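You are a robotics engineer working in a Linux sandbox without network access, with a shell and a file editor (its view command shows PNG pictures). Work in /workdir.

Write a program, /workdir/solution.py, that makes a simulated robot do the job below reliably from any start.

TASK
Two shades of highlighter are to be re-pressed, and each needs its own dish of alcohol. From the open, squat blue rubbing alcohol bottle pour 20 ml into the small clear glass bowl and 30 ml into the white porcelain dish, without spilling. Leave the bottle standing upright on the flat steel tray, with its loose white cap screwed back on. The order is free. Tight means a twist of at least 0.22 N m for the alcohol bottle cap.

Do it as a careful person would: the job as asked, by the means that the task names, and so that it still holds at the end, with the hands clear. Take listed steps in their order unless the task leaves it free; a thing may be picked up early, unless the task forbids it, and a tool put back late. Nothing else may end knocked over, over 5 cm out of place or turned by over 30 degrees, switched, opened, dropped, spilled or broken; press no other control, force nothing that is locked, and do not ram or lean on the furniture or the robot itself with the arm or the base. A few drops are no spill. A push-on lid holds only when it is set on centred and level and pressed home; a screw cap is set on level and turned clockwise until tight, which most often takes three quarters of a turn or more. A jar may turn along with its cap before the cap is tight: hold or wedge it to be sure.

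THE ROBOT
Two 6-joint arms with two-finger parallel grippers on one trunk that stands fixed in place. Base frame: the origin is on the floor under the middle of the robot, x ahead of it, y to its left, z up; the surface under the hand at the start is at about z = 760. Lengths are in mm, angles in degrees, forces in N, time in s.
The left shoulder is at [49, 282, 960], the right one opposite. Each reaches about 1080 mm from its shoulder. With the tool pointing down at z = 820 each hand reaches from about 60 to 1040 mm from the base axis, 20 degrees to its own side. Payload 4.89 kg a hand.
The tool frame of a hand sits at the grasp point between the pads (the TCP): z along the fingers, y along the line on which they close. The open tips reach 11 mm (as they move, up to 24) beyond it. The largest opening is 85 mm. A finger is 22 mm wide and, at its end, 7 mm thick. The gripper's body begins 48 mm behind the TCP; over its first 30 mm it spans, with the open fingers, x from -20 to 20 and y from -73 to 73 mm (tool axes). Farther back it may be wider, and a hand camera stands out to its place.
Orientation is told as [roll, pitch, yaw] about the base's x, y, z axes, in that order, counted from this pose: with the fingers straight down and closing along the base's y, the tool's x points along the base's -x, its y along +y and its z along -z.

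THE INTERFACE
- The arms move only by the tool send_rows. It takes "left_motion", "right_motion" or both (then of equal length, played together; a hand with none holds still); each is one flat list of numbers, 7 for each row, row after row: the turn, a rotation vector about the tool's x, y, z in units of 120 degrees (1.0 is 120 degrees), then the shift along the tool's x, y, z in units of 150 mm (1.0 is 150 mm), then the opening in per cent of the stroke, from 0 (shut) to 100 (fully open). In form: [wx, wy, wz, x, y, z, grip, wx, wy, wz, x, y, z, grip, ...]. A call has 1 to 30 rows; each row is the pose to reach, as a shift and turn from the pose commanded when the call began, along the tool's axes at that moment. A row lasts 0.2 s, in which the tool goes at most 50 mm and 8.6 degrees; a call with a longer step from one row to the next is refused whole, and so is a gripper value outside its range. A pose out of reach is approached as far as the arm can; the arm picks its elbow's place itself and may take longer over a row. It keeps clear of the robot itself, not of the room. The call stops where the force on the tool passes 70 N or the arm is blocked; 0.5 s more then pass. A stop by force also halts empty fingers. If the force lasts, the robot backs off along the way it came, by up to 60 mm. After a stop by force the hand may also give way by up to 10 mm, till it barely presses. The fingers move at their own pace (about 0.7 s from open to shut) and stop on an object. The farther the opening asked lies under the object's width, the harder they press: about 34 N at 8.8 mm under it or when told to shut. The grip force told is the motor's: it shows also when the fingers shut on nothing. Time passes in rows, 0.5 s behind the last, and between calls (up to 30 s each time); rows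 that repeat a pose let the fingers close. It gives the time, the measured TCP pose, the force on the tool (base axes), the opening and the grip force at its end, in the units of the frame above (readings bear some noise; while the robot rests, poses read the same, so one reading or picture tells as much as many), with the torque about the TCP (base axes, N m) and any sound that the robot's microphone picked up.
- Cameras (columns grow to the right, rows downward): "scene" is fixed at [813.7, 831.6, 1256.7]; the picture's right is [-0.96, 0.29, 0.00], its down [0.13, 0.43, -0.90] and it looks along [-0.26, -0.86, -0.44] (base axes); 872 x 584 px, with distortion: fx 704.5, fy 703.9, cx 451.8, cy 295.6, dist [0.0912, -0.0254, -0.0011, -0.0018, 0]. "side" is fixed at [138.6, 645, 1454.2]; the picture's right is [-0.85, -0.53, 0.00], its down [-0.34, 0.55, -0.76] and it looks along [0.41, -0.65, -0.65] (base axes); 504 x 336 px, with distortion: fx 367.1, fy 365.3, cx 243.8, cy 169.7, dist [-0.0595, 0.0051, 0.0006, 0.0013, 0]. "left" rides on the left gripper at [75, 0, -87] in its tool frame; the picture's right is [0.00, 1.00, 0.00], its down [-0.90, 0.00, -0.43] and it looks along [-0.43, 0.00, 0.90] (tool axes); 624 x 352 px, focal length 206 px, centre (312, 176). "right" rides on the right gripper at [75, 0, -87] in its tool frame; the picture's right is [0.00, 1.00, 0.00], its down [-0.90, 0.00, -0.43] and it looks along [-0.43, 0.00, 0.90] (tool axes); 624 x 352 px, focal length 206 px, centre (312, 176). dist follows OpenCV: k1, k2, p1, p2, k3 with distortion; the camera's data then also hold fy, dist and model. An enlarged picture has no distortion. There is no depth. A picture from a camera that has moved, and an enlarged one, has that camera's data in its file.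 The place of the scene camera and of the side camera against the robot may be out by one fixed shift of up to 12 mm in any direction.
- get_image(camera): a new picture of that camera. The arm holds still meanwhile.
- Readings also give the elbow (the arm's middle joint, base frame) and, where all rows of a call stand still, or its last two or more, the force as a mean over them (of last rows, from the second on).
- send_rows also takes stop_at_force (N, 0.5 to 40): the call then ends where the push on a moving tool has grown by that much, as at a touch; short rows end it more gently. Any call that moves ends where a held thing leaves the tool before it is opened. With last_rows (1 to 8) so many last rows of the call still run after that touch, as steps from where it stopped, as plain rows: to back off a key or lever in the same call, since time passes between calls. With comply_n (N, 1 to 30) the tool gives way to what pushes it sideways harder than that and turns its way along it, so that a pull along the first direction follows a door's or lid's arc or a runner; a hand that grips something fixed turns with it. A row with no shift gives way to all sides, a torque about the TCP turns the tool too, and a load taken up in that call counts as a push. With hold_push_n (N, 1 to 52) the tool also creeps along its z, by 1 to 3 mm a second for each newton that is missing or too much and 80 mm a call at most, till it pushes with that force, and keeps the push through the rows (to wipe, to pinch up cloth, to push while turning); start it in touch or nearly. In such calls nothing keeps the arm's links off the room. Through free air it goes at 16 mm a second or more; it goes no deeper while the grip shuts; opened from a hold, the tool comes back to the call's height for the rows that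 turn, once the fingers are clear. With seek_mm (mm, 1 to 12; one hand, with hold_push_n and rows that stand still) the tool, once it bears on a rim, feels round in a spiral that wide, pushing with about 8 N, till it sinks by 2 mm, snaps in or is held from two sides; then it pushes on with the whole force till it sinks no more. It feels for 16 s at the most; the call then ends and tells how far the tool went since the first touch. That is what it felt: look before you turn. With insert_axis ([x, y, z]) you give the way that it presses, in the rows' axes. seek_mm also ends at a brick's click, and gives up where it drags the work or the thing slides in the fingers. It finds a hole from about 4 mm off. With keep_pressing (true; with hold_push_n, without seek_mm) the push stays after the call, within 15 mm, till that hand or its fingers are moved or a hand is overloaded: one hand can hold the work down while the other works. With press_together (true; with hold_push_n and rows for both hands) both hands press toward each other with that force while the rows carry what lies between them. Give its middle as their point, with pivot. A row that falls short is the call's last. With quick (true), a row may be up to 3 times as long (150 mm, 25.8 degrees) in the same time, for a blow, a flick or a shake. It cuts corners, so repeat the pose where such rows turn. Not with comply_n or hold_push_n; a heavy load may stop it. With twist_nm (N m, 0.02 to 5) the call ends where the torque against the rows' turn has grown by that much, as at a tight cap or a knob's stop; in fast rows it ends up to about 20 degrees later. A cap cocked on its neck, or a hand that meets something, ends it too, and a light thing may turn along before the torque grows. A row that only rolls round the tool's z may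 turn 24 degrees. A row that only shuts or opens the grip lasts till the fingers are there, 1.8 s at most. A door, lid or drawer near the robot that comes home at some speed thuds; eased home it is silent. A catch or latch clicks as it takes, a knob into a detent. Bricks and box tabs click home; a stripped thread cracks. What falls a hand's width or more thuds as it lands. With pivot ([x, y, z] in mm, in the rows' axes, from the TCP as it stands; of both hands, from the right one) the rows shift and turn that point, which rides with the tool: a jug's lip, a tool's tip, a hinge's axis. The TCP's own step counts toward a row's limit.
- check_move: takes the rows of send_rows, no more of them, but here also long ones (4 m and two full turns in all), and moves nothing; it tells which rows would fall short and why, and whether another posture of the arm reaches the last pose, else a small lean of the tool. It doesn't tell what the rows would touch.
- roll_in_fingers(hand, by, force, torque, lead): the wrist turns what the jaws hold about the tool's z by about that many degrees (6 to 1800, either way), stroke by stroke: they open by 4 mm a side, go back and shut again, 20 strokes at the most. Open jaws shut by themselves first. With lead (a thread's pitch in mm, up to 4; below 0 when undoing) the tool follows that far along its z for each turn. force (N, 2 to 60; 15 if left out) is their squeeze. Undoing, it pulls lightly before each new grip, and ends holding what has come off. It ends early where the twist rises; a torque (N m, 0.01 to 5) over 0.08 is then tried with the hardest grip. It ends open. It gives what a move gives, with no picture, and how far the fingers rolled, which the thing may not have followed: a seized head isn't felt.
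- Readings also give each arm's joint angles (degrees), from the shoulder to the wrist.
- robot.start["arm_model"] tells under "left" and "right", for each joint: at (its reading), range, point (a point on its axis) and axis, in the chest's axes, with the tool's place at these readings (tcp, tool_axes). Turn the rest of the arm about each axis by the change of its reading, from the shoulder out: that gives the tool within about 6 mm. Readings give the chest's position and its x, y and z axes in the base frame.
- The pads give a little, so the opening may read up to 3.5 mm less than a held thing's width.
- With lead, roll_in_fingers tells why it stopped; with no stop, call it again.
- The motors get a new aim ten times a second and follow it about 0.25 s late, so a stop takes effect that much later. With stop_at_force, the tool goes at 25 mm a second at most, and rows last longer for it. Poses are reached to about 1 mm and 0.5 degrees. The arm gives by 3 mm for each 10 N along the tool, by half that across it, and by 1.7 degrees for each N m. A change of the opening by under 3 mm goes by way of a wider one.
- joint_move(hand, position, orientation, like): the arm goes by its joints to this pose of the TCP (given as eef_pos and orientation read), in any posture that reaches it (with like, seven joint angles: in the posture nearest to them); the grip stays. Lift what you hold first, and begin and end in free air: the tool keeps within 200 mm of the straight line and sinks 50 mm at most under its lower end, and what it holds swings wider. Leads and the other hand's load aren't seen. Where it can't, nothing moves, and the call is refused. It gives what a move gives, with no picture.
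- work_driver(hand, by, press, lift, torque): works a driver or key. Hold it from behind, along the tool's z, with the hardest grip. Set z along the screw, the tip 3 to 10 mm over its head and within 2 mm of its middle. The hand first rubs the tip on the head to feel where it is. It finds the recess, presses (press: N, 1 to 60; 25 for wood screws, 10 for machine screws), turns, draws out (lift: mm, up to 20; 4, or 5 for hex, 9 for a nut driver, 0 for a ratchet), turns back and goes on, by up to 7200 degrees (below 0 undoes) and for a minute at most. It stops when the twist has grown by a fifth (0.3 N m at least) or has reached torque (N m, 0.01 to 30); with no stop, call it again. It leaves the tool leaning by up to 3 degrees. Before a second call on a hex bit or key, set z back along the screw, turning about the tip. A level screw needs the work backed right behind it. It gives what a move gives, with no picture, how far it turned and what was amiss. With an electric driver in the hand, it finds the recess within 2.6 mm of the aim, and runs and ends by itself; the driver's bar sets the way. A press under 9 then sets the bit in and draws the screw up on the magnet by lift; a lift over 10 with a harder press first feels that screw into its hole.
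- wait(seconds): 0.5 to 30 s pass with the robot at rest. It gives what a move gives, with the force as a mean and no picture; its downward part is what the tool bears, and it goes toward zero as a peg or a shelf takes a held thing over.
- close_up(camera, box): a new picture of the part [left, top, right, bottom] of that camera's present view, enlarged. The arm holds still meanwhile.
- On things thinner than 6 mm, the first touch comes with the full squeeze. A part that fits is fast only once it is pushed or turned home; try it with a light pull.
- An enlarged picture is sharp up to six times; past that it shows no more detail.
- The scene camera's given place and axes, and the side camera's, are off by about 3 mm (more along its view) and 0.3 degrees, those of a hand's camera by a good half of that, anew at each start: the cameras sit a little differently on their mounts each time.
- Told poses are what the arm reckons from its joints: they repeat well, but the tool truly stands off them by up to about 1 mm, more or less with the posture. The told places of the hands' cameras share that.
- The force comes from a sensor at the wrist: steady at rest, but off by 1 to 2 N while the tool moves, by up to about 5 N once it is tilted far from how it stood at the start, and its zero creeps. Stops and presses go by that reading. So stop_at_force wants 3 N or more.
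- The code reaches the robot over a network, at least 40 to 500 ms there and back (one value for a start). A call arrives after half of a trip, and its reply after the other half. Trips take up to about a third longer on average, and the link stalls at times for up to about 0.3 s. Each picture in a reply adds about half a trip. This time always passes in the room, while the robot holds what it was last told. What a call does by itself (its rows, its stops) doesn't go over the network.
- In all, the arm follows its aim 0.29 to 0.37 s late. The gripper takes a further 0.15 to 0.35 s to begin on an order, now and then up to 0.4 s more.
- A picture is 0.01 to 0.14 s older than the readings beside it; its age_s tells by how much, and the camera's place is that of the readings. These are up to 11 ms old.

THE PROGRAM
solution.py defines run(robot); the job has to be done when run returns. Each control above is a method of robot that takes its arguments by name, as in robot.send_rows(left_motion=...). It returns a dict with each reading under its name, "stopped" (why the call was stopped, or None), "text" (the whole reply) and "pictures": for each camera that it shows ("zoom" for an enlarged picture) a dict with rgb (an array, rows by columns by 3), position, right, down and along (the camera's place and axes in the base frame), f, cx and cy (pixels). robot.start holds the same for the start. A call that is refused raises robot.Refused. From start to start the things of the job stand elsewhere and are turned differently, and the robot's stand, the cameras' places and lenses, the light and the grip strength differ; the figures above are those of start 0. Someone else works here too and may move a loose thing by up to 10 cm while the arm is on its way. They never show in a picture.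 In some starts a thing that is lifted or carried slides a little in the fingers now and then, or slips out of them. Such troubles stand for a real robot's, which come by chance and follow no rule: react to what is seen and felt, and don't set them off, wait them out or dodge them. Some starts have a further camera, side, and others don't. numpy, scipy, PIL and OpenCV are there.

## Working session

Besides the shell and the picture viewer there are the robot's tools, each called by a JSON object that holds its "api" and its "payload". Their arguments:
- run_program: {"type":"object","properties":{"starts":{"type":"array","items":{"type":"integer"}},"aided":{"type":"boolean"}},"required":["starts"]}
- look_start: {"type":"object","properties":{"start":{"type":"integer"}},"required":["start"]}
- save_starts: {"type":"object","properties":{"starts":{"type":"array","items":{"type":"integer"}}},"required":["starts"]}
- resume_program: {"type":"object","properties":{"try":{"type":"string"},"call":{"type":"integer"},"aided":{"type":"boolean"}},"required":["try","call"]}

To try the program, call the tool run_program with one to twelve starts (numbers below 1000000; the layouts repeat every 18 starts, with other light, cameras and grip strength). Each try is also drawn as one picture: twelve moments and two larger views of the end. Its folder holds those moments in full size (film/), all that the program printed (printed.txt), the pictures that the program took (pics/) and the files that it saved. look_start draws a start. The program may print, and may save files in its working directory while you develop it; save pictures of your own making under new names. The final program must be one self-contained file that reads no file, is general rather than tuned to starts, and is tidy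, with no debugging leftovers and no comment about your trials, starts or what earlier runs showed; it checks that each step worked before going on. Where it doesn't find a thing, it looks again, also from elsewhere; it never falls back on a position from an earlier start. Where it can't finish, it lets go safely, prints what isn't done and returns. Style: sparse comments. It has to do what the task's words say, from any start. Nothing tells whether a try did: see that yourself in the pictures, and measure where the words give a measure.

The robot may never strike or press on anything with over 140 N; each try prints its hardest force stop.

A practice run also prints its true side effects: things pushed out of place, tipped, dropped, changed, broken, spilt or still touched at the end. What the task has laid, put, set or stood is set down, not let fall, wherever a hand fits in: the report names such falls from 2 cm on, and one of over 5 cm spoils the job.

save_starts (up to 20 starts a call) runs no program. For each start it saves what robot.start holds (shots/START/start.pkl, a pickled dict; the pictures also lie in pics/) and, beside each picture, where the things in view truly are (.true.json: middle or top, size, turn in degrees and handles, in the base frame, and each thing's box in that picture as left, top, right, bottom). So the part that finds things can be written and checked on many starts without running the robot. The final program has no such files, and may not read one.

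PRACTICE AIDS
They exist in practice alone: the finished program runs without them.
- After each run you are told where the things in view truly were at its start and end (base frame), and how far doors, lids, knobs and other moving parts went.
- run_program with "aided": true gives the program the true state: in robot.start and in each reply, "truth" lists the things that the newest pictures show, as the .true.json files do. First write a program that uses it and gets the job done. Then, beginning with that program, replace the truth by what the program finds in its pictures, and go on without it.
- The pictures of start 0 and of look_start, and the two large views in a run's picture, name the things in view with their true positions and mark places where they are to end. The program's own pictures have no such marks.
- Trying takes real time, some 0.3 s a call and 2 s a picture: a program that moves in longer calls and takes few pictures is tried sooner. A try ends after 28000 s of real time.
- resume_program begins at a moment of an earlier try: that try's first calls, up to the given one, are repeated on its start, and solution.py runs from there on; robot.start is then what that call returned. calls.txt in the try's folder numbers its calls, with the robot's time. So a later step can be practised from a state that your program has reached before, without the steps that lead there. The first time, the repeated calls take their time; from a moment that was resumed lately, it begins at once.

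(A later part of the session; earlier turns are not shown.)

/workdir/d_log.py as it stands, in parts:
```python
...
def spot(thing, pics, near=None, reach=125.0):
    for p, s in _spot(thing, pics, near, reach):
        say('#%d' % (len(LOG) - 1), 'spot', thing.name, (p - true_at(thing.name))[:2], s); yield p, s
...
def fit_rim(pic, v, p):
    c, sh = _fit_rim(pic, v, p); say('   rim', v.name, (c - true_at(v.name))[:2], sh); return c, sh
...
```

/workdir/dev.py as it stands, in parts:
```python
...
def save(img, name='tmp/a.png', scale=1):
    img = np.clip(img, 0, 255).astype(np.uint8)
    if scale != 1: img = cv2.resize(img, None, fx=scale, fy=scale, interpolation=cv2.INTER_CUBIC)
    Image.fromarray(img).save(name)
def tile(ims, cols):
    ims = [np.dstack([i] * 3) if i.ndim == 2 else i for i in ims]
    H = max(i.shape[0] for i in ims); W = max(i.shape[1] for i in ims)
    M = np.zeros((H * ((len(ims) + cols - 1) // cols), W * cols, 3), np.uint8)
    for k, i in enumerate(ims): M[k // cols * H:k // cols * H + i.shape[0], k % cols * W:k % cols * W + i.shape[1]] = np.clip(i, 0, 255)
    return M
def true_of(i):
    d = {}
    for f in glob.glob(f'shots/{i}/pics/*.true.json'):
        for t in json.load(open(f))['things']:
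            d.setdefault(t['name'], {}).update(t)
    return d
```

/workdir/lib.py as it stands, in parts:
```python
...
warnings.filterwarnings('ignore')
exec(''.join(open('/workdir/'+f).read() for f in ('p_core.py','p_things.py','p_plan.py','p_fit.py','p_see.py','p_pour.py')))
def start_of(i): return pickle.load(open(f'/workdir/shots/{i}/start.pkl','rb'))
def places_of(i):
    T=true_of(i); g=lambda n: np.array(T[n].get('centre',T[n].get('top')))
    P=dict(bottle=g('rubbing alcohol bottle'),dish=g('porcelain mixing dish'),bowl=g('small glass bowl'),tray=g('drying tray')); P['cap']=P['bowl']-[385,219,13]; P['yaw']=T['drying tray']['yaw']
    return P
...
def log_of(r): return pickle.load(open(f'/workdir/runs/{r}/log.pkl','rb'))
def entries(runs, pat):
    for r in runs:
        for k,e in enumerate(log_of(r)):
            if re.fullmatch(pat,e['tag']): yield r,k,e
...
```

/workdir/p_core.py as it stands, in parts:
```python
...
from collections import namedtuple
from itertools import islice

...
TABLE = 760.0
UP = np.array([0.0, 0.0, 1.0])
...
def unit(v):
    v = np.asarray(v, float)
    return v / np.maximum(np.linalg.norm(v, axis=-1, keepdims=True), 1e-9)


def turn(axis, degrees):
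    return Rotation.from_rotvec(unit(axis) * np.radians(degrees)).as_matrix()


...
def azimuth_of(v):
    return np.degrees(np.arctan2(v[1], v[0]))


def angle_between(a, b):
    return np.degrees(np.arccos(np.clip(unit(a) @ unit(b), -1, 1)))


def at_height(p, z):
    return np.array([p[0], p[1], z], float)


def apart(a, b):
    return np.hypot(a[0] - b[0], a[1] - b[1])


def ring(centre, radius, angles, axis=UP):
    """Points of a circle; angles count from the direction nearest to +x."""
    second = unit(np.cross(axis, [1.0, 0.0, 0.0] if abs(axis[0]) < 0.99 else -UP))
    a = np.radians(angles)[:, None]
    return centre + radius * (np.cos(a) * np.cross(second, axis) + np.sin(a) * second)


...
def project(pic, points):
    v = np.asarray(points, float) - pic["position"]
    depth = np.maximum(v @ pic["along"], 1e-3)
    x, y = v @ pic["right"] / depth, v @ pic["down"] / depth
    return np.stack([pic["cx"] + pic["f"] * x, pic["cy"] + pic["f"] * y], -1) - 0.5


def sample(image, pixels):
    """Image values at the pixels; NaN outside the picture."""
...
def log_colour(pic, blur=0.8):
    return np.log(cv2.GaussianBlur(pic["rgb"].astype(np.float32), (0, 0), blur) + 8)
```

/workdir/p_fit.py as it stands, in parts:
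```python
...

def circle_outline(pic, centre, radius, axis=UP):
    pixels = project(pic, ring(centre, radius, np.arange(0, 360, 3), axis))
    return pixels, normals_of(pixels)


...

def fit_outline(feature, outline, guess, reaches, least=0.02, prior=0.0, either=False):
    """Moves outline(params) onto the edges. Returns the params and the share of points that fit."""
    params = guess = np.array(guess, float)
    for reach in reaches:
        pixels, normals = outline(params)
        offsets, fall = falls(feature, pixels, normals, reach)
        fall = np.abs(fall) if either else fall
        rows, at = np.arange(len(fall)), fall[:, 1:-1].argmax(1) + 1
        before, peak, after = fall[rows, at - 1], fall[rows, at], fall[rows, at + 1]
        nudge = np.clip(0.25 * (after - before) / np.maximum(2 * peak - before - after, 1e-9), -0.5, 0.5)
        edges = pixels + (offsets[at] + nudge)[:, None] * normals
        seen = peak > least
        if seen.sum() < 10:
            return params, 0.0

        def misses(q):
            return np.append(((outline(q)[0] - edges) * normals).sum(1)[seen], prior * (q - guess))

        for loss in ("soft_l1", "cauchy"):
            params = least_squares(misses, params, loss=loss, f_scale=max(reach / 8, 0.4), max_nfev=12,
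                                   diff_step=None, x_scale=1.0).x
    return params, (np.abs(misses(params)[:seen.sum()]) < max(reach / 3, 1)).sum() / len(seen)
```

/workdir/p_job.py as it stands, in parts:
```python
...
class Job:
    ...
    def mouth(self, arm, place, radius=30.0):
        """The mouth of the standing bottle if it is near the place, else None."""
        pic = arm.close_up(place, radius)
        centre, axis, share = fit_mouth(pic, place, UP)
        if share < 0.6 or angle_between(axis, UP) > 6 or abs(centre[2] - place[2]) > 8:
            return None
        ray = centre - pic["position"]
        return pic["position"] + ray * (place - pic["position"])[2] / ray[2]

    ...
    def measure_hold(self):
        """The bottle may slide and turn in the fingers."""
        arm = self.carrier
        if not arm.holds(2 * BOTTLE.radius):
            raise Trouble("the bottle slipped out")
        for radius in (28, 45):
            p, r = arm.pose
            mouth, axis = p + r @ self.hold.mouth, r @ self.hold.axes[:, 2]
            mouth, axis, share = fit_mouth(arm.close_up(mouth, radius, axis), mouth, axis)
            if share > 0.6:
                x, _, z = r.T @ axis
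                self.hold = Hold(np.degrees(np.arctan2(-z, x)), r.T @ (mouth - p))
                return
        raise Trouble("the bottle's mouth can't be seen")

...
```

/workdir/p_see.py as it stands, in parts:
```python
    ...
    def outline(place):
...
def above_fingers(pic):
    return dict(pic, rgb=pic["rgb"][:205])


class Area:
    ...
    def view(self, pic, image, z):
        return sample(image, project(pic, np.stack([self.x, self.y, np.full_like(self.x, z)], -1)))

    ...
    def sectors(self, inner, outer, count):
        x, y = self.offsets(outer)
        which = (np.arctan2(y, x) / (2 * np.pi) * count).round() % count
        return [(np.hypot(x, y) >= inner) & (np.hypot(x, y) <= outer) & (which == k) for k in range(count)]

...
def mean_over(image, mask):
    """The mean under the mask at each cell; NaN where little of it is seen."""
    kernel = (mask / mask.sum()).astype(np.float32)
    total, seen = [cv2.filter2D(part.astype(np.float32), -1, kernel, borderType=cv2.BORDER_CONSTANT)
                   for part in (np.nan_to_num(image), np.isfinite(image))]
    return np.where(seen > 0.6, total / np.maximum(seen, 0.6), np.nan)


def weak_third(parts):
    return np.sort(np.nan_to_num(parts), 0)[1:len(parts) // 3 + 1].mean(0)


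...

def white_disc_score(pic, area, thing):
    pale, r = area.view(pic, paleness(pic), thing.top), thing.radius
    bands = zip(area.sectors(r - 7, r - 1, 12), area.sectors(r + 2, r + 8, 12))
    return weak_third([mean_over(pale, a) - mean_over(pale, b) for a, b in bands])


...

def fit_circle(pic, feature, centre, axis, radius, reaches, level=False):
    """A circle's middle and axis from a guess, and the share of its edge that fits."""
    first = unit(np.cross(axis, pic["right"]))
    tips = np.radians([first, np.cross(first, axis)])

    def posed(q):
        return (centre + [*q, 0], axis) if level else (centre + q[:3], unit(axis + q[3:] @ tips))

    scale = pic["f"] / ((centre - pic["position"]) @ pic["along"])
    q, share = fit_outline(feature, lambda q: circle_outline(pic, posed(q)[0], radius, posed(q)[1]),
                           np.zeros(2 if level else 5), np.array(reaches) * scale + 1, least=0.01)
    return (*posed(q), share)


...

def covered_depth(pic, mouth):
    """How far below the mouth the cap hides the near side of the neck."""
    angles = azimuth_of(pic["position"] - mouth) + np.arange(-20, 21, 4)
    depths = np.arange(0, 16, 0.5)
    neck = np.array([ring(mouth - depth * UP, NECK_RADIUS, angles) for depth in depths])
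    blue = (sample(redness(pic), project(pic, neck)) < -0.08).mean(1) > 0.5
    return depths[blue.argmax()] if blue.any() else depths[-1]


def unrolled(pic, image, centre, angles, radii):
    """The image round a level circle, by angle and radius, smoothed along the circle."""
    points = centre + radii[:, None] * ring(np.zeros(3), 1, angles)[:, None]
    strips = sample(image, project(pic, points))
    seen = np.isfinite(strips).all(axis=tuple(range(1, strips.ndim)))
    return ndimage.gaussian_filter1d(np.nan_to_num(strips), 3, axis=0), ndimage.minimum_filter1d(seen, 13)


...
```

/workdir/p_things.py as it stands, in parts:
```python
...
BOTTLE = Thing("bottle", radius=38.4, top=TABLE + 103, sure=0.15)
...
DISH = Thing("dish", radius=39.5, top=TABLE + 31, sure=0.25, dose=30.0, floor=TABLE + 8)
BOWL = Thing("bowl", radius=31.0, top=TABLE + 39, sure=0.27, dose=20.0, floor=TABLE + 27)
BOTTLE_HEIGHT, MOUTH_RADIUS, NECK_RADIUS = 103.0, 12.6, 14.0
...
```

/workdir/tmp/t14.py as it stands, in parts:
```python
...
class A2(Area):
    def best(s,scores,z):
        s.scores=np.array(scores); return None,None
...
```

```bash
cd /workdir && cat tmp/t16.py | head -30; cat > tmp/t22.py <<'E'
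import sys; sys.path.insert(0,'.')
from lib import *
import glob
sets=[]
for d in sorted(glob.glob('runs/013_*')):
    r=d[5:]; L=log_of(r); n=int(r.split('start')[1])%18
    pics=[above_fingers(e['pic']) for e in L if e['tag']=='survey']
    sets.append((r,pics,places_of(n)['bottle'],None))
for r,k,e in entries(['012_start1','012_start7','012_start14','014_start38','014_start44'],'hover|grip_bottle wide'):
    T=np.array(e['truth']['bottle']['centre']); sets.append((f'{r}#{k}',[e['pic']],T,T))
def variant(zb,pw,floor):
    def sc(pic, area, thing):
        colour = log_colour(pic)
        teal = (np.clip((colour[..., 1] - colour[..., 0] - 0.09) / 0.07, 0, 1) * np.clip((0.13 - np.abs(colour[..., 1] - colour[..., 2])) / 0.05, 0, 1))
        body, neck = [area.view(pic, teal, thing.top - depth) for depth in (zb, 2)]
        inside = weak_third([mean_over(body, s) for s in area.sectors(8, 28, 9)])
        outside = np.nan_to_num([mean_over(body, s) for s in area.sectors(44, 52, 9)]).mean(0)
        beside = np.nan_to_num([mean_over(neck, s) for s in area.sectors(18, 30, 9)]).mean(0)
        return inside * (floor + (1-floor) * mean_over(neck, area.sectors(0, 13, 1)[0])) * (1 - outside) * (1-pw*beside)
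    return sc
for v in ((31,0,.4),(37,0,.0),(37,0.5,.2),(40,.7,.2),(36,.8,.4)):
    bottle_score=variant(*v); out=[]
    for name,pics,T,near in sets:
        g=spot(BOTTLE,pics,near,150); p,s=next(g)
        s2=next(x for q,x in g if apart(q,T)>90)
        out.append('%.0f/%.2f/%.2f'%(apart(p,T),s,s2))
    print(v,' '.join(out))
E
python3 tmp/t22.py
```

```text
import sys,glob; sys.path.insert(0,'.')
from lib import *
def at(pic,p): 
    c=log_colour(pic); px=project(dict(pic),ring(np.array(p,float),5,np.arange(0,360,40)))
    v=sample(c[:205],px[None])[0]; v=np.median(v,0); return np.array([v[0]-v[1],v[2]-v[1],v[1]])
for r in sorted(glob.glob('runs/013_*')):
    r=r[5:]; L=log_of(r); P=places_of(int(r.split('start')[1])%18)
    for arm in ('left','right'):
        es=[e for e in L if e['tag']=='survey' and e['arm']==arm]; out=[]
        for e in es:
            c=log_colour(e['pic'])[:205].reshape(-1,3); red=c[:,0]-c[:,1]; m=red>0.16
            out.append(np.array([np.median(red[m]),np.median((c[:,2]-c[:,1])[m]),np.median(c[m,1])]))
        cap=np.nanmedian([at(e['pic'],at_height(P['cap'],776)) for e in es],0)
        b=np.nanmedian([at(e['pic'],at_height(P['bottle'],835)+25*unit(at_height(e['pic']['position']-P['bottle'],0))) for e in es],0)
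        print(r[9:],arm[0],*out,'cap',cap,'bottle',b)
(31, 0, 0.4) 4/0.66/0.06 5/0.71/0.17 8/0.53/0.16 2/0.57/0.07 44/0.61/0.04 19/0.52/0.12 2/0.65/0.03 1/0.77/0.17 25/0.55/0.17 3/0.66/0.06 4/0.44/0.04 1/0.54/0.10 16/0.77/0.00 18/0.80/0.06 25/0.62/0.00 1/0.72/0.00 3/0.72/0.00 45/0.77/0.00 24/0.68/0.00 34/0.67/0.00
(37, 0, 0.0) 4/0.66/0.06 5/0.71/0.17 8/0.53/0.16 2/0.57/0.07 44/0.61/0.04 19/0.52/0.12 2/0.65/0.03 1/0.77/0.17 25/0.55/0.17 3/0.66/0.06 4/0.44/0.04 1/0.54/0.10 16/0.77/0.00 18/0.80/0.06 25/0.62/0.00 1/0.72/0.00 3/0.72/0.00 45/0.77/0.00 24/0.68/0.00 34/0.67/0.00
(37, 0.5, 0.2) 4/0.66/0.06 5/0.71/0.17 8/0.53/0.16 2/0.57/0.07 44/0.61/0.04 19/0.52/0.12 2/0.65/0.03 1/0.77/0.17 25/0.55/0.17 3/0.66/0.06 4/0.44/0.04 1/0.54/0.10 16/0.77/0.00 18/0.80/0.06 25/0.62/0.00 1/0.72/0.00 3/0.72/0.00 45/0.77/0.00 24/0.68/0.00 34/0.67/0.00
(40, 0.7, 0.2) 4/0.66/0.06 5/0.71/0.17 8/0.53/0.16 2/0.57/0.07 44/0.61/0.04 19/0.52/0.12 2/0.65/0.03 1/0.77/0.17 25/0.55/0.17 3/0.66/0.06 4/0.44/0.04 1/0.54/0.10 16/0.77/0.00 18/0.80/0.06 25/0.62/0.00 1/0.72/0.00 3/0.72/0.00 45/0.77/0.00 24/0.68/0.00 34/0.67/0.00
(36, 0.8, 0.4) 4/0.66/0.06 5/0.71/0.17 8/0.53/0.16 2/0.57/0.07 44/0.61/0.04 19/0.52/0.12 2/0.65/0.03 1/0.77/0.17 25/0.55/0.17 3/0.66/0.06 4/0.44/0.04 1/0.54/0.10 16/0.77/0.00 18/0.80/0.06 25/0.62/0.00 1/0.72/0.00 3/0.72/0.00 45/0.77/0.00 24/0.68/0.00 34/0.67/0.00
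```

```bash
cd /workdir && sed -i 's/^    bottle_score=variant/    import lib; lib.bottle_score=variant/' tmp/t22.py && python3 tmp/t22.py
```

```text
(31, 0, 0.4) 9/0.66/0.06 3/0.71/0.16 8/0.56/0.13 2/0.59/0.07 45/0.54/0.03 19/0.51/0.10 5/0.65/0.03 1/0.76/0.15 25/0.47/0.14 1/0.68/0.06 1/0.45/0.03 3/0.58/0.09 16/0.76/0.00 18/0.78/0.06 17/0.63/0.00 14/0.73/0.00 1/0.73/0.00 45/0.72/0.00 21/0.66/0.00 31/0.64/0.00
(37, 0, 0.0) 2/0.63/0.00 1/0.71/0.08 8/0.48/0.06 4/0.49/0.02 45/0.53/0.01 16/0.46/0.04 1/0.62/0.02 1/0.71/0.06 25/0.34/0.09 9/0.61/0.02 39/0.37/0.02 5/0.47/0.02 10/0.75/0.00 9/0.80/0.04 17/0.62/0.00 10/0.71/0.00 10/0.70/0.00 13/0.68/0.00 13/0.68/0.00 14/0.63/0.00
(37, 0.5, 0.2) 2/0.57/0.03 1/0.58/0.08 8/0.42/0.08 4/0.43/0.04 43/0.41/0.02 16/0.41/0.07 1/0.57/0.02 1/0.62/0.08 25/0.30/0.09 6/0.50/0.04 4/0.33/0.02 5/0.42/0.03 10/0.66/0.00 4/0.67/0.05 9/0.53/0.00 1/0.63/0.00 1/0.62/0.00 13/0.58/0.00 1/0.55/0.00 1/0.52/0.00
(40, 0.7, 0.2) 2/0.53/0.03 3/0.54/0.08 8/0.38/0.06 6/0.37/0.03 7/0.38/0.02 13/0.37/0.05 2/0.54/0.03 2/0.56/0.07 25/0.26/0.08 6/0.46/0.03 4/0.30/0.02 3/0.37/0.03 7/0.66/0.00 5/0.66/0.04 6/0.54/0.00 4/0.59/0.00 1/0.60/0.00 9/0.58/0.00 3/0.52/0.00 1/0.51/0.00
(36, 0.8, 0.4) 2/0.54/0.06 1/0.51/0.16 8/0.39/0.10 4/0.39/0.05 22/0.37/0.04 16/0.38/0.08 1/0.54/0.03 1/0.58/0.11 25/0.29/0.11 2/0.45/0.06 4/0.33/0.03 5/0.39/0.06 4/0.62/0.00 4/0.63/0.05 6/0.51/0.00 1/0.61/0.00 1/0.60/0.00 9/0.52/0.00 1/0.52/0.00 1/0.49/0.00
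```

```bash
cd /workdir && python3 - <<'E'
import re
s=open('p_see.py').read()
old=s[s.index("    body, neck = [area.view(pic, teal"):s.index("def white_disc_score")]
new='''    body, neck = [area.view(pic, teal, thing.top - depth) for depth in (40, 2)]
    inside = weak_third([mean_over(body, s) for s in area.sectors(8, 28, 9)])
    outside, beside = [np.nan_to_num([mean_over(level, s) for s in area.sectors(*band, 9)]).mean(0)
                       for level, band in ((body, (44, 52)), (neck, (18, 30)))]
    middle = mean_over(neck, area.sectors(0, 13, 1)[0])
    return inside * (1 - outside) * (0.2 + 0.8 * middle) * (1 - 0.7 * beside)


'''
s=s.replace(old,new)
old=s[s.index("def fit_circle"):s.index("def covered_depth")]
new='''def pixels_per_mm(pic, place):
    return pic["f"] / ((place - pic["position"]) @ pic["along"])


def fit_circle(pic, feature, centre, axis, radius, reaches):
    """A circle's middle and axis from a guess, and the share of its edge that fits."""
    first = unit(np.cross(axis, pic["right"]))
    tips = np.radians([first, np.cross(first, axis)])

    def posed(q):
        return centre + q[:3], unit(axis + q[3:] @ tips)

    q, share = fit_outline(feature, lambda q: circle_outline(pic, *posed(q), radius), np.zeros(5),
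                           np.array(reaches) * pixels_per_mm(pic, centre) + 1, least=0.01)
    return (*posed(q), share)


def fit_mouth(pic, centre, axis):
    """The bottle's mouth, from the edge of the dark opening anywhere in a close-up."""
    colour, scale = log_colour(pic, 1.0), pixels_per_mm(pic, centre)
    red = colour[..., 0] - colour[..., 1]
    foreign = ndimage.maximum_filter(np.maximum(red + 0.1, 0), 1 + 2 * int(scale / 5))
    light = colour[..., 1] - 6 * foreign
    shrink = max(scale / 2.5, 1)
    small, teal = [cv2.resize(part, None, fx=1 / shrink, fy=1 / shrink, interpolation=cv2.INTER_AREA)
                   for part in (light, np.clip((-0.03 - red) / 0.07, 0, 1))]

    def moved(image, by):
        return cv2.warpAffine(image, np.c_[np.eye(2), -by / shrink], image.shape[::-1])

    guesses = []
    for nearer, pitch in product((0.88, 0.94, 1.0, 1.06, 1.12), (-16, -8, 0, 8, 16)):
        place = pic["position"] + (centre - pic["position"]) * nearer
        facing = turn(pic["right"], pitch) @ axis
        pixels, normals = circle_outline(pic, place, facing, MOUTH_RADIUS)
        middle, score = pixels.mean(0), 0
        for point, mm in zip(pixels[::3] - middle, normals[::3] * scale):
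            step = np.clip(moved(small, point + 0.45 * mm) - moved(small, point - 0.9 * mm), -0.1, 0.25)
            score += step * moved(teal, point - 0.5 * mm) * moved(teal, point + 0.3 * mm)
        at = (np.array(np.unravel_index(score.argmax(), score.shape))[::-1] + 0.5) * shrink - 0.5
        place = place + (at - middle) @ [pic["right"], pic["down"]] * nearer / scale
        guesses.append((score.max(), place, facing))
    guesses.sort(key=lambda guess: -guess[0])
    fits = [fit_circle(pic, -light, *guess[1:], MOUTH_RADIUS, (0.8, 0.5, 0.3)) for guess in guesses[:3]]
    return max(fits, key=lambda fit: fit[2])


'''
s=s.replace(old,new)
open('p_see.py','w').write(s)
s=open('p_fit.py').read()
s=s.replace("def circle_outline(pic, centre, radius, axis=UP):","def circle_outline(pic, centre, axis, radius):")
s=s.replace("least=0.02, prior=0.0, either=False):","least=0.02):").replace("    params = guess = np.array(guess, float)","    params = np.array(guess, float)").replace("        fall = np.abs(fall) if either else fall\n","")
s=s.replace("            return np.append(((outline(q)[0] - edges) * normals).sum(1)[seen], prior * (q - guess))","            return ((outline(q)[0] - edges) * normals).sum(1)[seen]")
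s=s.replace("""max_nfev=12,
                                   diff_step=None, x_scale=1.0).x""","max_nfev=12).x").replace("misses(params)[:seen.sum()]","misses(params)")
open('p_fit.py','w').write(s)
s=open('p_core.py').read().replace("from itertools import islice","from itertools import islice, product"); open('p_core.py','w').write(s)
E
cat > tmp/t23.py <<'E'
import sys; sys.path.insert(0,'.')
from lib import *
for r,k,e in entries(sys.argv[1:],'measure_hold|mouth'):
    c,rad,*ax=e['args']; ax=ax[0] if ax else UP; t=time.time()
    m,axis,sh=fit_mouth(e['pic'],c,ax); T=e['truth']['bottle']
    print(r[9:],k,e['tag'][:5],m-51.5*axis-T['centre'],'%.1f'%(angle_between(axis,UP)-T.get('tilt',0)),'%.2f %.1fs'%(sh,time.time()-t),end=' | ' if k%2 else '\n')
E
python3 tmp/t23.py 014_start38 014_start44
```

```text
38 8 mouth [-1.84  0.45  1.68] 0.5 1.00 0.7s
38 9 mouth [-1.66  0.33  1.06] 0.5 1.00 0.3s | 38 10 mouth [-0.61  0.06  0.87] 0.1 1.00 0.3s
38 11 measu [-0.24  0.01  0.  ] 0.1 1.00 0.3s | 38 13 measu [-0.08  0.29  0.93] -0.3 0.99 0.3s | 38 15 measu [-0.3   0.37  0.82] 0.1 1.00 0.3s | 38 16 measu [-0.03  0.07  0.39] 0.2 0.97 0.3s
38 18 measu [-0.44  0.79  0.66] -0.3 0.97 0.3s
38 19 measu [-0.05  0.33 -0.08] -0.5 0.96 0.3s | 38 21 measu [0.02 0.52 0.57] -0.3 0.94 0.3s | 38 22 measu [0.   0.44 0.25] -0.1 0.98 0.3s
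38 24 measu [-0.23  0.29  0.53] 0.3 0.97 0.3s
38 25 measu [0.13 0.2  0.38] -0.5 0.95 0.3s | 38 27 measu [-0.85  0.3   0.37] 0.2 1.00 0.3s | 38 29 measu [-0.96  0.28  0.77] -0.1 1.00 0.3s | 38 31 measu [-0.69 -0.15  0.15] -0.0 0.97 0.3s | 38 32 measu [-0.89 -0.33  0.24] -0.2 0.95 0.3s
38 34 measu [-1.21  0.26  0.04] -0.5 0.97 0.3s
38 35 measu [-1.14  0.51  0.48] -0.6 0.95 0.3s | 38 37 measu [-0.29  0.64  0.61] -0.4 0.93 0.3s | 38 38 measu [-0.71 -0.14  0.68] -0.2 0.89 0.3s
38 40 measu [-0.43 -0.03  0.04] 0.2 0.99 0.3s
38 41 measu [-0.83 -0.45  0.55] 0.1 1.00 0.3s | 38 42 measu [-0.77 -0.3  -0.16] 0.2 1.00 0.3s
38 43 mouth [-1.7  -0.79  0.46] 0.4 1.00 0.7s | 38 48 mouth [-0.93 -1.65  0.39] 0.5 1.00 0.7s
38 49 mouth [-0.79 -1.46  0.07] 0.7 1.00 0.4s | 38 50 mouth [ 0.18 -0.46  0.08] 0.2 1.00 0.3s
38 51 mouth [-0.32 -0.5   0.08] 0.3 1.00 0.3s | 44 10 mouth [-39.52  35.68  21.41] 0.8 0.62 0.7s
44 18 mouth [-1.37 -0.57  1.25] 0.7 1.00 0.7s
44 19 mouth [-1.17 -0.7   0.91] 0.7 1.00 0.3s | 44 20 mouth [-0.4  -0.51  1.16] 0.3 1.00 0.4s
44 21 measu [-0.24 -0.6   0.28] 0.3 1.00 0.3s | 44 23 measu [-0.75 -0.73  0.7 ] -0.2 1.00 0.3s | 44 25 measu [ 0.06 -0.76 -0.22] -0.2 1.00 0.3s | 44 26 measu [-0.62 -0.65 -0.08] -0.0 0.98 0.3s
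44 28 measu [-0.56 -0.52  0.59] 0.3 0.98 0.3s
44 29 measu [-0.19 -0.02  0.33] 0.5 0.97 0.3s | 44 31 measu [-0.5   0.2   0.04] -0.1 0.99 0.3s | 44 32 measu [-0.15 -0.45  0.6 ] -0.2 0.98 0.3s
44 34 measu [ 0.17 -0.74  0.04] -0.1 0.99 0.3s
44 35 measu [-1.25 -0.45  0.3 ] 0.2 0.93 0.3s | 44 37 measu [-0.14 -0.18  0.07] 0.2 1.00 0.3s | 44 39 measu [-0.05 -0.19  0.95] 0.2 1.00 0.3s | 44 41 measu [-0.33 -0.87  0.31] -0.2 1.00 0.3s | 44 42 measu [-0.68 -1.02 -0.21] 0.1 0.96 0.3s
44 44 measu [-0.62 -0.06 -0.01] 0.0 0.97 0.3s
44 45 measu [-0.58 -0.31  0.3 ] 0.1 0.97 0.3s | 44 47 measu [-0.87 -0.16  0.94] -0.3 0.97 0.3s | 44 48 measu [-0.77 -0.49  0.64] -0.1 0.99 0.3s
44 50 measu [-0.07 -0.81  0.32] 0.3 1.00 0.3s
44 51 measu [-0.56 -0.83  0.95] 0.1 1.00 0.3s | 44 52 measu [-0.3  -0.34  0.3 ] 0.2 0.99 0.3s
44 53 mouth [-1.09 -1.01  0.32] 0.5 1.00 0.6s | 44 58 mouth [-1.23 -1.02 -0.17] 0.6 1.00 0.7s
44 59 mouth [-1.26 -0.62  0.06] 0.7 1.00 0.3s | 44 60 mouth [-0.17 -0.54  0.1 ] 0.4 1.00 0.3s
44 61 mouth [-0.33 -0.9   0.22] 0.4 1.00 0.3s | 
```

```bash
cd /workdir && sed -i 's/if share < 0.6 or angle_between/if share < 0.75 or angle_between/; s/            if share > 0.6:/            if share > 0.75:/' p_job.py && cat > tmp/pools.py <<'E'
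import sys; sys.path.insert(0,'.')
from lib import *
def pools(runs):
    for r,k,e in entries(runs,'(empty|pool|after) (dish|bowl)|volume|after_run'):
        name=e.get('vessel') or (e['tag'].split()[1] if ' ' in e['tag'] else None)
        if not name: continue
        v=DISH if name=='dish' else BOWL
        yield r,k,e,v,at_height(e.get('place',e['truth'][v.name]['centre']),v.top)
E
cat > tmp/t24.py <<'E'
import sys; sys.path.insert(0,'.'); sys.path.insert(0,'tmp')
from pools import *
ims=[]
for r,k,e,v,P in pools(sys.argv[2:]):
    if v.name!=sys.argv[1]: continue
    pic=e['pic']; c,sh=fit_rim(pic,v,P)
    ang=azimuth_of(c-pic['position'])+np.arange(-180,181.,1.5)
    a,_=unrolled(pic,pic['rgb'],c,ang,v.radius+np.arange(-4,4,.1))
    z=np.arange(v.top-30,v.top,.2); rr=np.interp(z-TABLE,*(([5,10,14,20,30],[18,27,31,34,37]) if v is DISH else ([8,14,21.5,25,29,39],[8,16,21.8,24,25,28])))
    pts=ring(np.zeros(3),1,ang)[:,None]*rr[:,None]+at_height(c,0)+z[:,None]*UP
    b=np.nan_to_num(sample(pic['rgb'],project(pic,pts)))
    im=np.concatenate([b,a],1).transpose(1,0,2)[::-1]; im=np.clip((im-40)*1.6,0,255).astype(np.uint8).copy(); cv2.putText(im,f'{r[2:]} {k} {sh:.2f}',(2,12),0,.42,(255,255,0)); ims.append(im)
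save(tile(ims,6))
E
python3 tmp/t24.py dish 012_start1 012_start14 014_start38 014_start44; cp tmp/a.png tmp/b.png;python3 tmp/t24.py bowl 012_start1 012_start14 014_start38 014_start44; python3 -c "
from PIL import Image; a=Image.open('tmp/b.png'); b=Image.open('tmp/a.png'); c=Image.new('RGB',(a.width,a.height+b.height)); c.paste(a,(0,0)); c.paste(b,(0,a.height)); c.save('tmp/a.png')"
```

```text
(no output)
```

View /workdir/tmp/a.png

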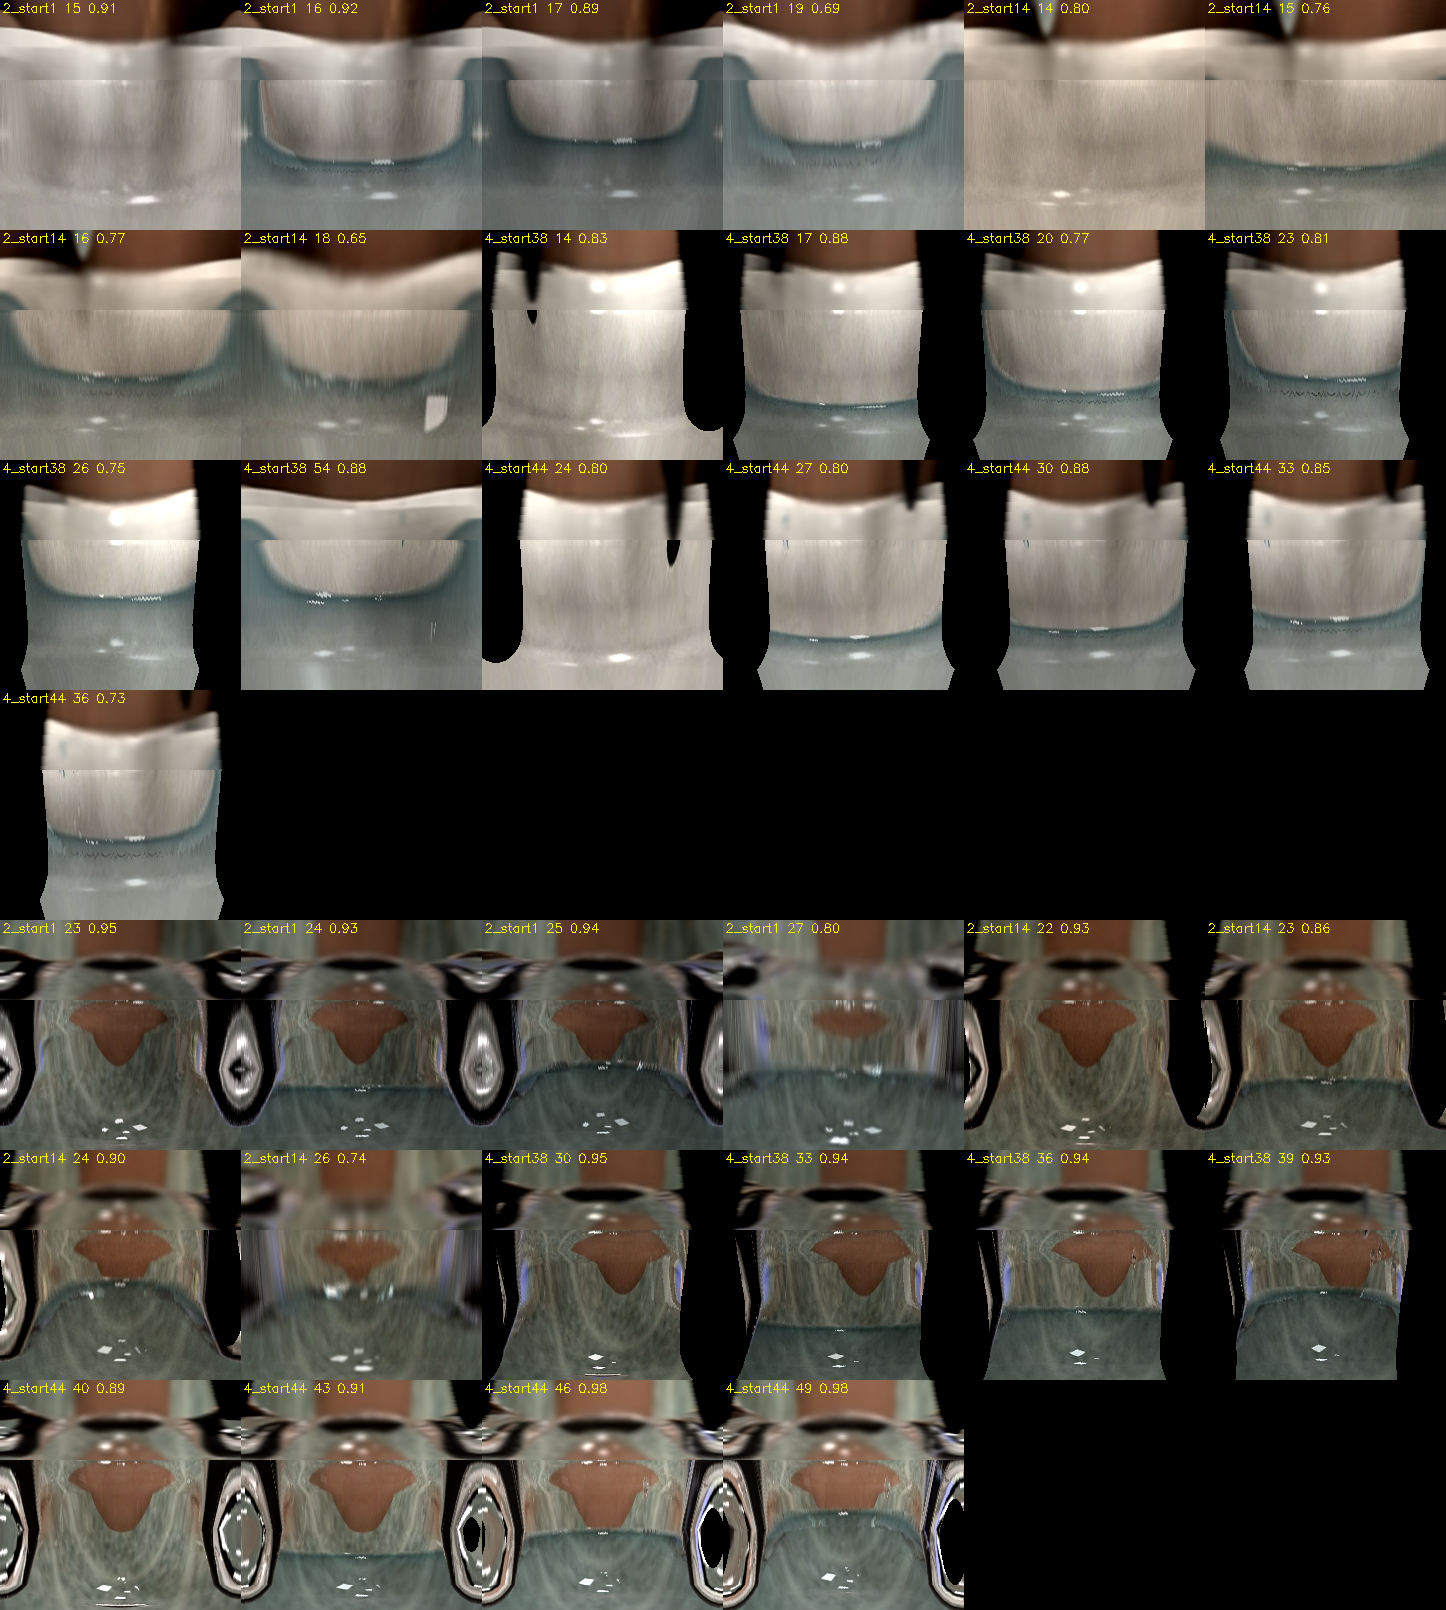

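```bash
cd /workdir && python3 -c "
from dev import *
T=true_of(0)
for n in ('porcelain mixing dish','small glass bowl'): print(T[n])"; cat > tmp/t25.py <<'E'
import sys; sys.path.insert(0,'.'); sys.path.insert(0,'tmp')
from pools import *
def rim_points(pic,v,c,R):
    ang=azimuth_of(c-pic['position'])+np.arange(-120,121.); off=np.arange(-2.5,5.1,.125)
    st,seen=unrolled(pic,log_colour(pic),c,ang,R+off)
    edge=np.log(np.linalg.norm(np.gradient(st,.125,axis=1),axis=2)+.04); sc=edge[:,:-20]-ndimage.uniform_filter1d(edge,15,axis=1)[:,13:-7]
    seen&=sc.max(1)>.4
    return (c+ring(np.zeros(3),1,ang)*(R+off[sc.argmax(1)])[:,None])[seen]
def on_plane(pic,pts,z): return pic['position']+(pts-pic['position'])*((z-pic['position'][2])/(pts[:,2]-pic['position'][2]))[:,None]
def fit(f,q):
    for loss in ('soft_l1','cauchy'): res=least_squares(f,q,loss=loss,f_scale=.15); q=res.x
    return q,res.fun
def pool_points(pic,v,c,z,r,reach):
    c=at_height(c,z); ang=azimuth_of(c-pic['position'])+np.arange(-180,180.); off=np.arange(-reach,reach+.01,.1)
    col=log_colour(pic,.6); st,seen=unrolled(pic,col[...,2]-col[...,0],c,ang,r+off)
    g=-np.gradient(ndimage.gaussian_filter1d(st,2,axis=1),.1,axis=1); pts=c+ring(np.zeros(3),1,ang)*(r+off[g.argmax(1)])[:,None]
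    seen&=np.hypot(*(on_plane(pic,pts,v.top)-c)[:,:2].T)<v.radius-4.5
    return pts[seen],g.max(1)[seen]
if __name__=='__main__':
  for r,k,e,v,P in pools(sys.argv[2:]):
    if v.name!=sys.argv[1]: continue
    pic=e['pic']; c,sh=fit_rim(pic,v,P); pts=rim_points(pic,v,c,v.radius)
    q,res=fit(lambda q: np.hypot(*(pts[:,:2]-q[:2]).T)-q[2],np.array([*c[:2],v.radius])); c=at_height(q,c[2]); pts=rim_points(pic,v,c,q[2])
    q,res=fit(lambda q: np.hypot(*(pts[:,:2]-q[:2]).T)-q[2],q); c=at_height(q,c[2]); R=q[2]
    d=pic['position']-c; out=f"{r[2:]:10} {k:2} el {np.degrees(np.arctan2(d[2],np.hypot(*d[:2]))):.0f} d {np.linalg.norm(d):.0f} rim {(c-e['truth'][v.name]['centre'])[:2]} R {R:.2f} mad {np.median(abs(res)):.2f}"
    col=log_colour(pic); f=col[...,2]-col[...,0]; best=(0,)
    for z in np.arange(768,792,.5):
        ang=azimuth_of(-d)+np.arange(-100,101.,2); rr=np.arange(12,38,.25); st,seen=unrolled(pic,f,at_height(c,z),ang,rr)
        s=np.clip(st[:,:-4]-st[:,4:],-.03,.05)[seen].mean(0); s[np.hypot(*d[:2])*-(v.top-z)/(pic['position'][2]-z)+rr[2:-2]*(pic['position'][2]-v.top)/(pic['position'][2]-z)>v.radius-5]=0
        if s.max()>best[0]: best=(s.max(),z,rr[s.argmax()+2])
    if best[0]>.015:
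        q=np.array(best[1:])
        for reach in (2,1.2):
            pp,g=pool_points(pic,v,c,*q,reach); q,res=fit(lambda q: np.hypot(*(on_plane(pic,pp,q[0])-c)[:,:2].T)-q[1],q)
        Rn={'dish':40.3,'bowl':31}[v.name]; kk=Rn/R
        out+=f" | pool z {q[0]-760:.2f} r {q[1]:.2f} scaled {v.top-1-(v.top-1-q[0])*kk-760:.2f} {q[1]*kk:.2f} n {len(pp)} mad {np.median(abs(res)):.2f} g {np.median(g):.3f} s {best[0]:.3f}"
    print(out,'%.1f'%e['tops'][-1][1] if e.get('tops') else '')
E
for v in dish bowl; do python3 tmp/t25.py $v 012_start1 012_start14 014_start38 014_start44; done
```

```text
{'name': 'porcelain mixing dish', 'centre': [470.0, -202.0, 775.0], 'size': [80.0, 78.0, 31.0], 'yaw': 113.0, 'tilt': 0, 'foot_top_z': [760.0, 791.0], 'box': [71, 81, 119, 122]}
{'name': 'small glass bowl', 'centre': [895.0, 199.0, 781.0], 'size': [63.0, 62.0, 34.0], 'yaw': -90.0, 'tilt': 0, 'foot_top_z': [764.0, 799.0], 'box': [284, 245, 306, 265]}
2_start1   15 el 52 d 123 rim [0.78 0.11] R 39.98 mad 0.02 
2_start1   16 el 53 d 122 rim [0.81 0.28] R 39.97 mad 0.03 | pool z 14.27 r 32.11 scaled 14.14 32.37 n 253 mad 0.00 g 0.108 s 0.050 
2_start1   17 el 53 d 122 rim [0.86 0.23] R 39.99 mad 0.02 | pool z 18.46 r 34.28 scaled 18.37 34.55 n 233 mad 0.02 g 0.105 s 0.050 
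2_start1   19 el 60 d 172 rim [0.9  0.28] R 40.41 mad 0.01 | pool z 18.18 r 34.19 scaled 18.22 34.10 n 233 mad 0.10 g 0.063 s 0.048 
2_start14  14 el 60 d 125 rim [ 0.6  -0.33] R 40.02 mad 0.01 
2_start14  15 el 61 d 124 rim [ 0.51 -0.34] R 39.97 mad 0.00 | pool z 13.18 r 31.30 scaled 13.04 31.56 n 313 mad 0.01 g 0.114 s 0.050 
2_start14  16 el 60 d 124 rim [ 0.51 -0.44] R 40.01 mad 0.01 | pool z 17.00 r 33.72 scaled 16.91 33.97 n 266 mad 0.01 g 0.102 s 0.050 
2_start14  18 el 68 d 183 rim [ 0.28 -0.12] R 40.54 mad 0.10 | pool z 16.62 r 33.65 scaled 16.70 33.44 n 267 mad 0.10 g 0.059 s 0.047 
4_start38  14 el 53 d 119 rim [ 0.47 -1.04] R 40.18 mad 0.01 
4_start38  17 el 52 d 116 rim [ 0.21 -0.74] R 40.15 mad 0.01 | pool z 11.17 r 30.43 scaled 11.10 30.54 n 233 mad 0.00 g 0.119 s 0.050 85.6
4_start38  20 el 52 d 117 rim [ 0.33 -0.93] R 40.27 mad 0.01 | pool z 14.31 r 32.33 scaled 14.29 32.36 n 227 mad 0.00 g 0.117 s 0.050 86.9
4_start38  23 el 51 d 116 rim [ 0.21 -0.83] R 40.33 mad 0.01 | pool z 16.97 r 33.99 scaled 16.98 33.96 n 218 mad 0.09 g 0.106 s 0.050 88.4
4_start38  26 el 51 d 115 rim [ 0.19 -0.86] R 40.25 mad 0.02 | pool z 19.29 r 34.74 scaled 19.28 34.78 n 214 mad 0.01 g 0.111 s 0.050 89.9
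4_start38  54 el 66 d 217 rim [-0.08 -0.83] R 40.08 mad 0.00 | pool z 19.93 r 34.42 scaled 19.87 34.61 n 235 mad 0.01 g 0.150 s 0.050 94.4
4_start44  24 el 54 d 123 rim [ 1.17 -0.51] R 40.16 mad 0.01 
4_start44  27 el 53 d 121 rim [ 1.03 -0.29] R 40.21 mad 0.01 | pool z 10.35 r 29.98 scaled 10.30 30.05 n 233 mad 0.00 g 0.109 s 0.050 85.5
4_start44  30 el 53 d 120 rim [ 1.08 -0.42] R 40.21 mad 0.01 | pool z 12.34 r 31.36 scaled 12.30 31.43 n 229 mad 0.00 g 0.109 s 0.050 85.9
4_start44  33 el 52 d 119 rim [ 1.15 -0.35] R 40.14 mad 0.02 | pool z 14.60 r 32.63 scaled 14.54 32.75 n 222 mad 0.02 g 0.105 s 0.050 87.1
4_start44  36 el 52 d 120 rim [ 1.15 -0.42] R 40.29 mad 0.01 | pool z 16.52 r 33.95 scaled 16.51 33.96 n 216 mad 0.08 g 0.094 s 0.050 87.9
2_start1   23 el 53 d 117 rim [-0.94  0.28] R 30.88 mad 0.03 | pool z 25.06 r 31.65 scaled 25.01 31.77 n 152 mad 0.44 g 0.025 s 0.026 
2_start1   24 el 53 d 117 rim [-1.08  0.09] R 30.77 mad 0.11 | pool z 21.02 r 21.95 scaled 20.90 22.11 n 250 mad 0.09 g 0.113 s 0.050 
2_start1   25 el 54 d 118 rim [-1.21  0.07] R 30.74 mad 0.11 | pool z 27.01 r 23.40 scaled 26.92 23.60 n 254 mad 0.11 g 0.114 s 0.050 
2_start1   27 el 62 d 170 rim [-0.03  0.48] R 31.24 mad 0.18 | pool z 25.30 r 23.93 scaled 25.40 23.75 n 246 mad 0.20 g 0.056 s 0.045 
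2_start14  22 el 52 d 117 rim [-0.98 -0.25] R 30.83 mad 0.01 | pool z 22.77 r 33.67 scaled 22.68 33.85 n 139 mad 0.38 g 0.042 s 0.023 
2_start14  23 el 52 d 116 rim [-1.01 -0.32] R 30.71 mad 0.11 | pool z 22.83 r 22.63 scaled 22.69 22.84 n 246 mad 0.10 g 0.107 s 0.050 
2_start14  24 el 52 d 117 rim [-1.26 -0.39] R 30.73 mad 0.11 | pool z 29.95 r 24.11 scaled 29.88 24.32 n 257 mad 0.11 g 0.176 s 0.050 
2_start14  26 el 59 d 163 rim [ 0.74 -0.3 ] R 30.81 mad 0.26 | pool z 28.58 r 24.38 scaled 28.52 24.52 n 246 mad 0.31 g 0.071 s 0.047 
4_start38  30 el 51 d 113 rim [-0.84  0.79] R 31.00 mad 0.11 | pool z 25.76 r 26.31 scaled 25.77 26.31 n 205 mad 0.63 g 0.017 s 0.018 89.9
4_start38  33 el 50 d 113 rim [-1.12  0.88] R 30.85 mad 0.11 | pool z 18.54 r 20.83 scaled 18.44 20.94 n 222 mad 0.01 g 0.115 s 0.050 91.4
4_start38  36 el 49 d 111 rim [-0.77  0.92] R 30.85 mad 0.10 | pool z 23.06 r 22.75 scaled 22.99 22.87 n 225 mad 0.09 g 0.115 s 0.050 92.6
4_start38  39 el 49 d 110 rim [-1.01  1.16] R 30.73 mad 0.10 | pool z 27.71 r 23.74 scaled 27.62 23.94 n 230 mad 0.10 g 0.144 s 0.050 94.4
4_start44  40 el 49 d 115 rim [-0.45  0.08] R 31.08 mad 0.01 | pool z 23.97 r 24.75 scaled 24.01 24.68 n 222 mad 0.58 g 0.017 s 0.023 87.9
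4_start44  43 el 48 d 114 rim [-0.7   0.08] R 30.89 mad 0.12 | pool z 19.30 r 21.16 scaled 19.23 21.24 n 227 mad 0.01 g 0.104 s 0.050 90.0
4_start44  46 el 47 d 112 rim [-0.67  0.04] R 30.90 mad 0.11 | pool z 24.88 r 23.55 scaled 24.83 23.62 n 223 mad 0.11 g 0.127 s 0.050 91.7
4_start44  49 el 46 d 110 rim [-0.99  0.33] R 30.76 mad 0.11 | pool z 29.63 r 24.31 scaled 29.56 24.49 n 232 mad 0.11 g 0.200 s 0.050 93.0
```

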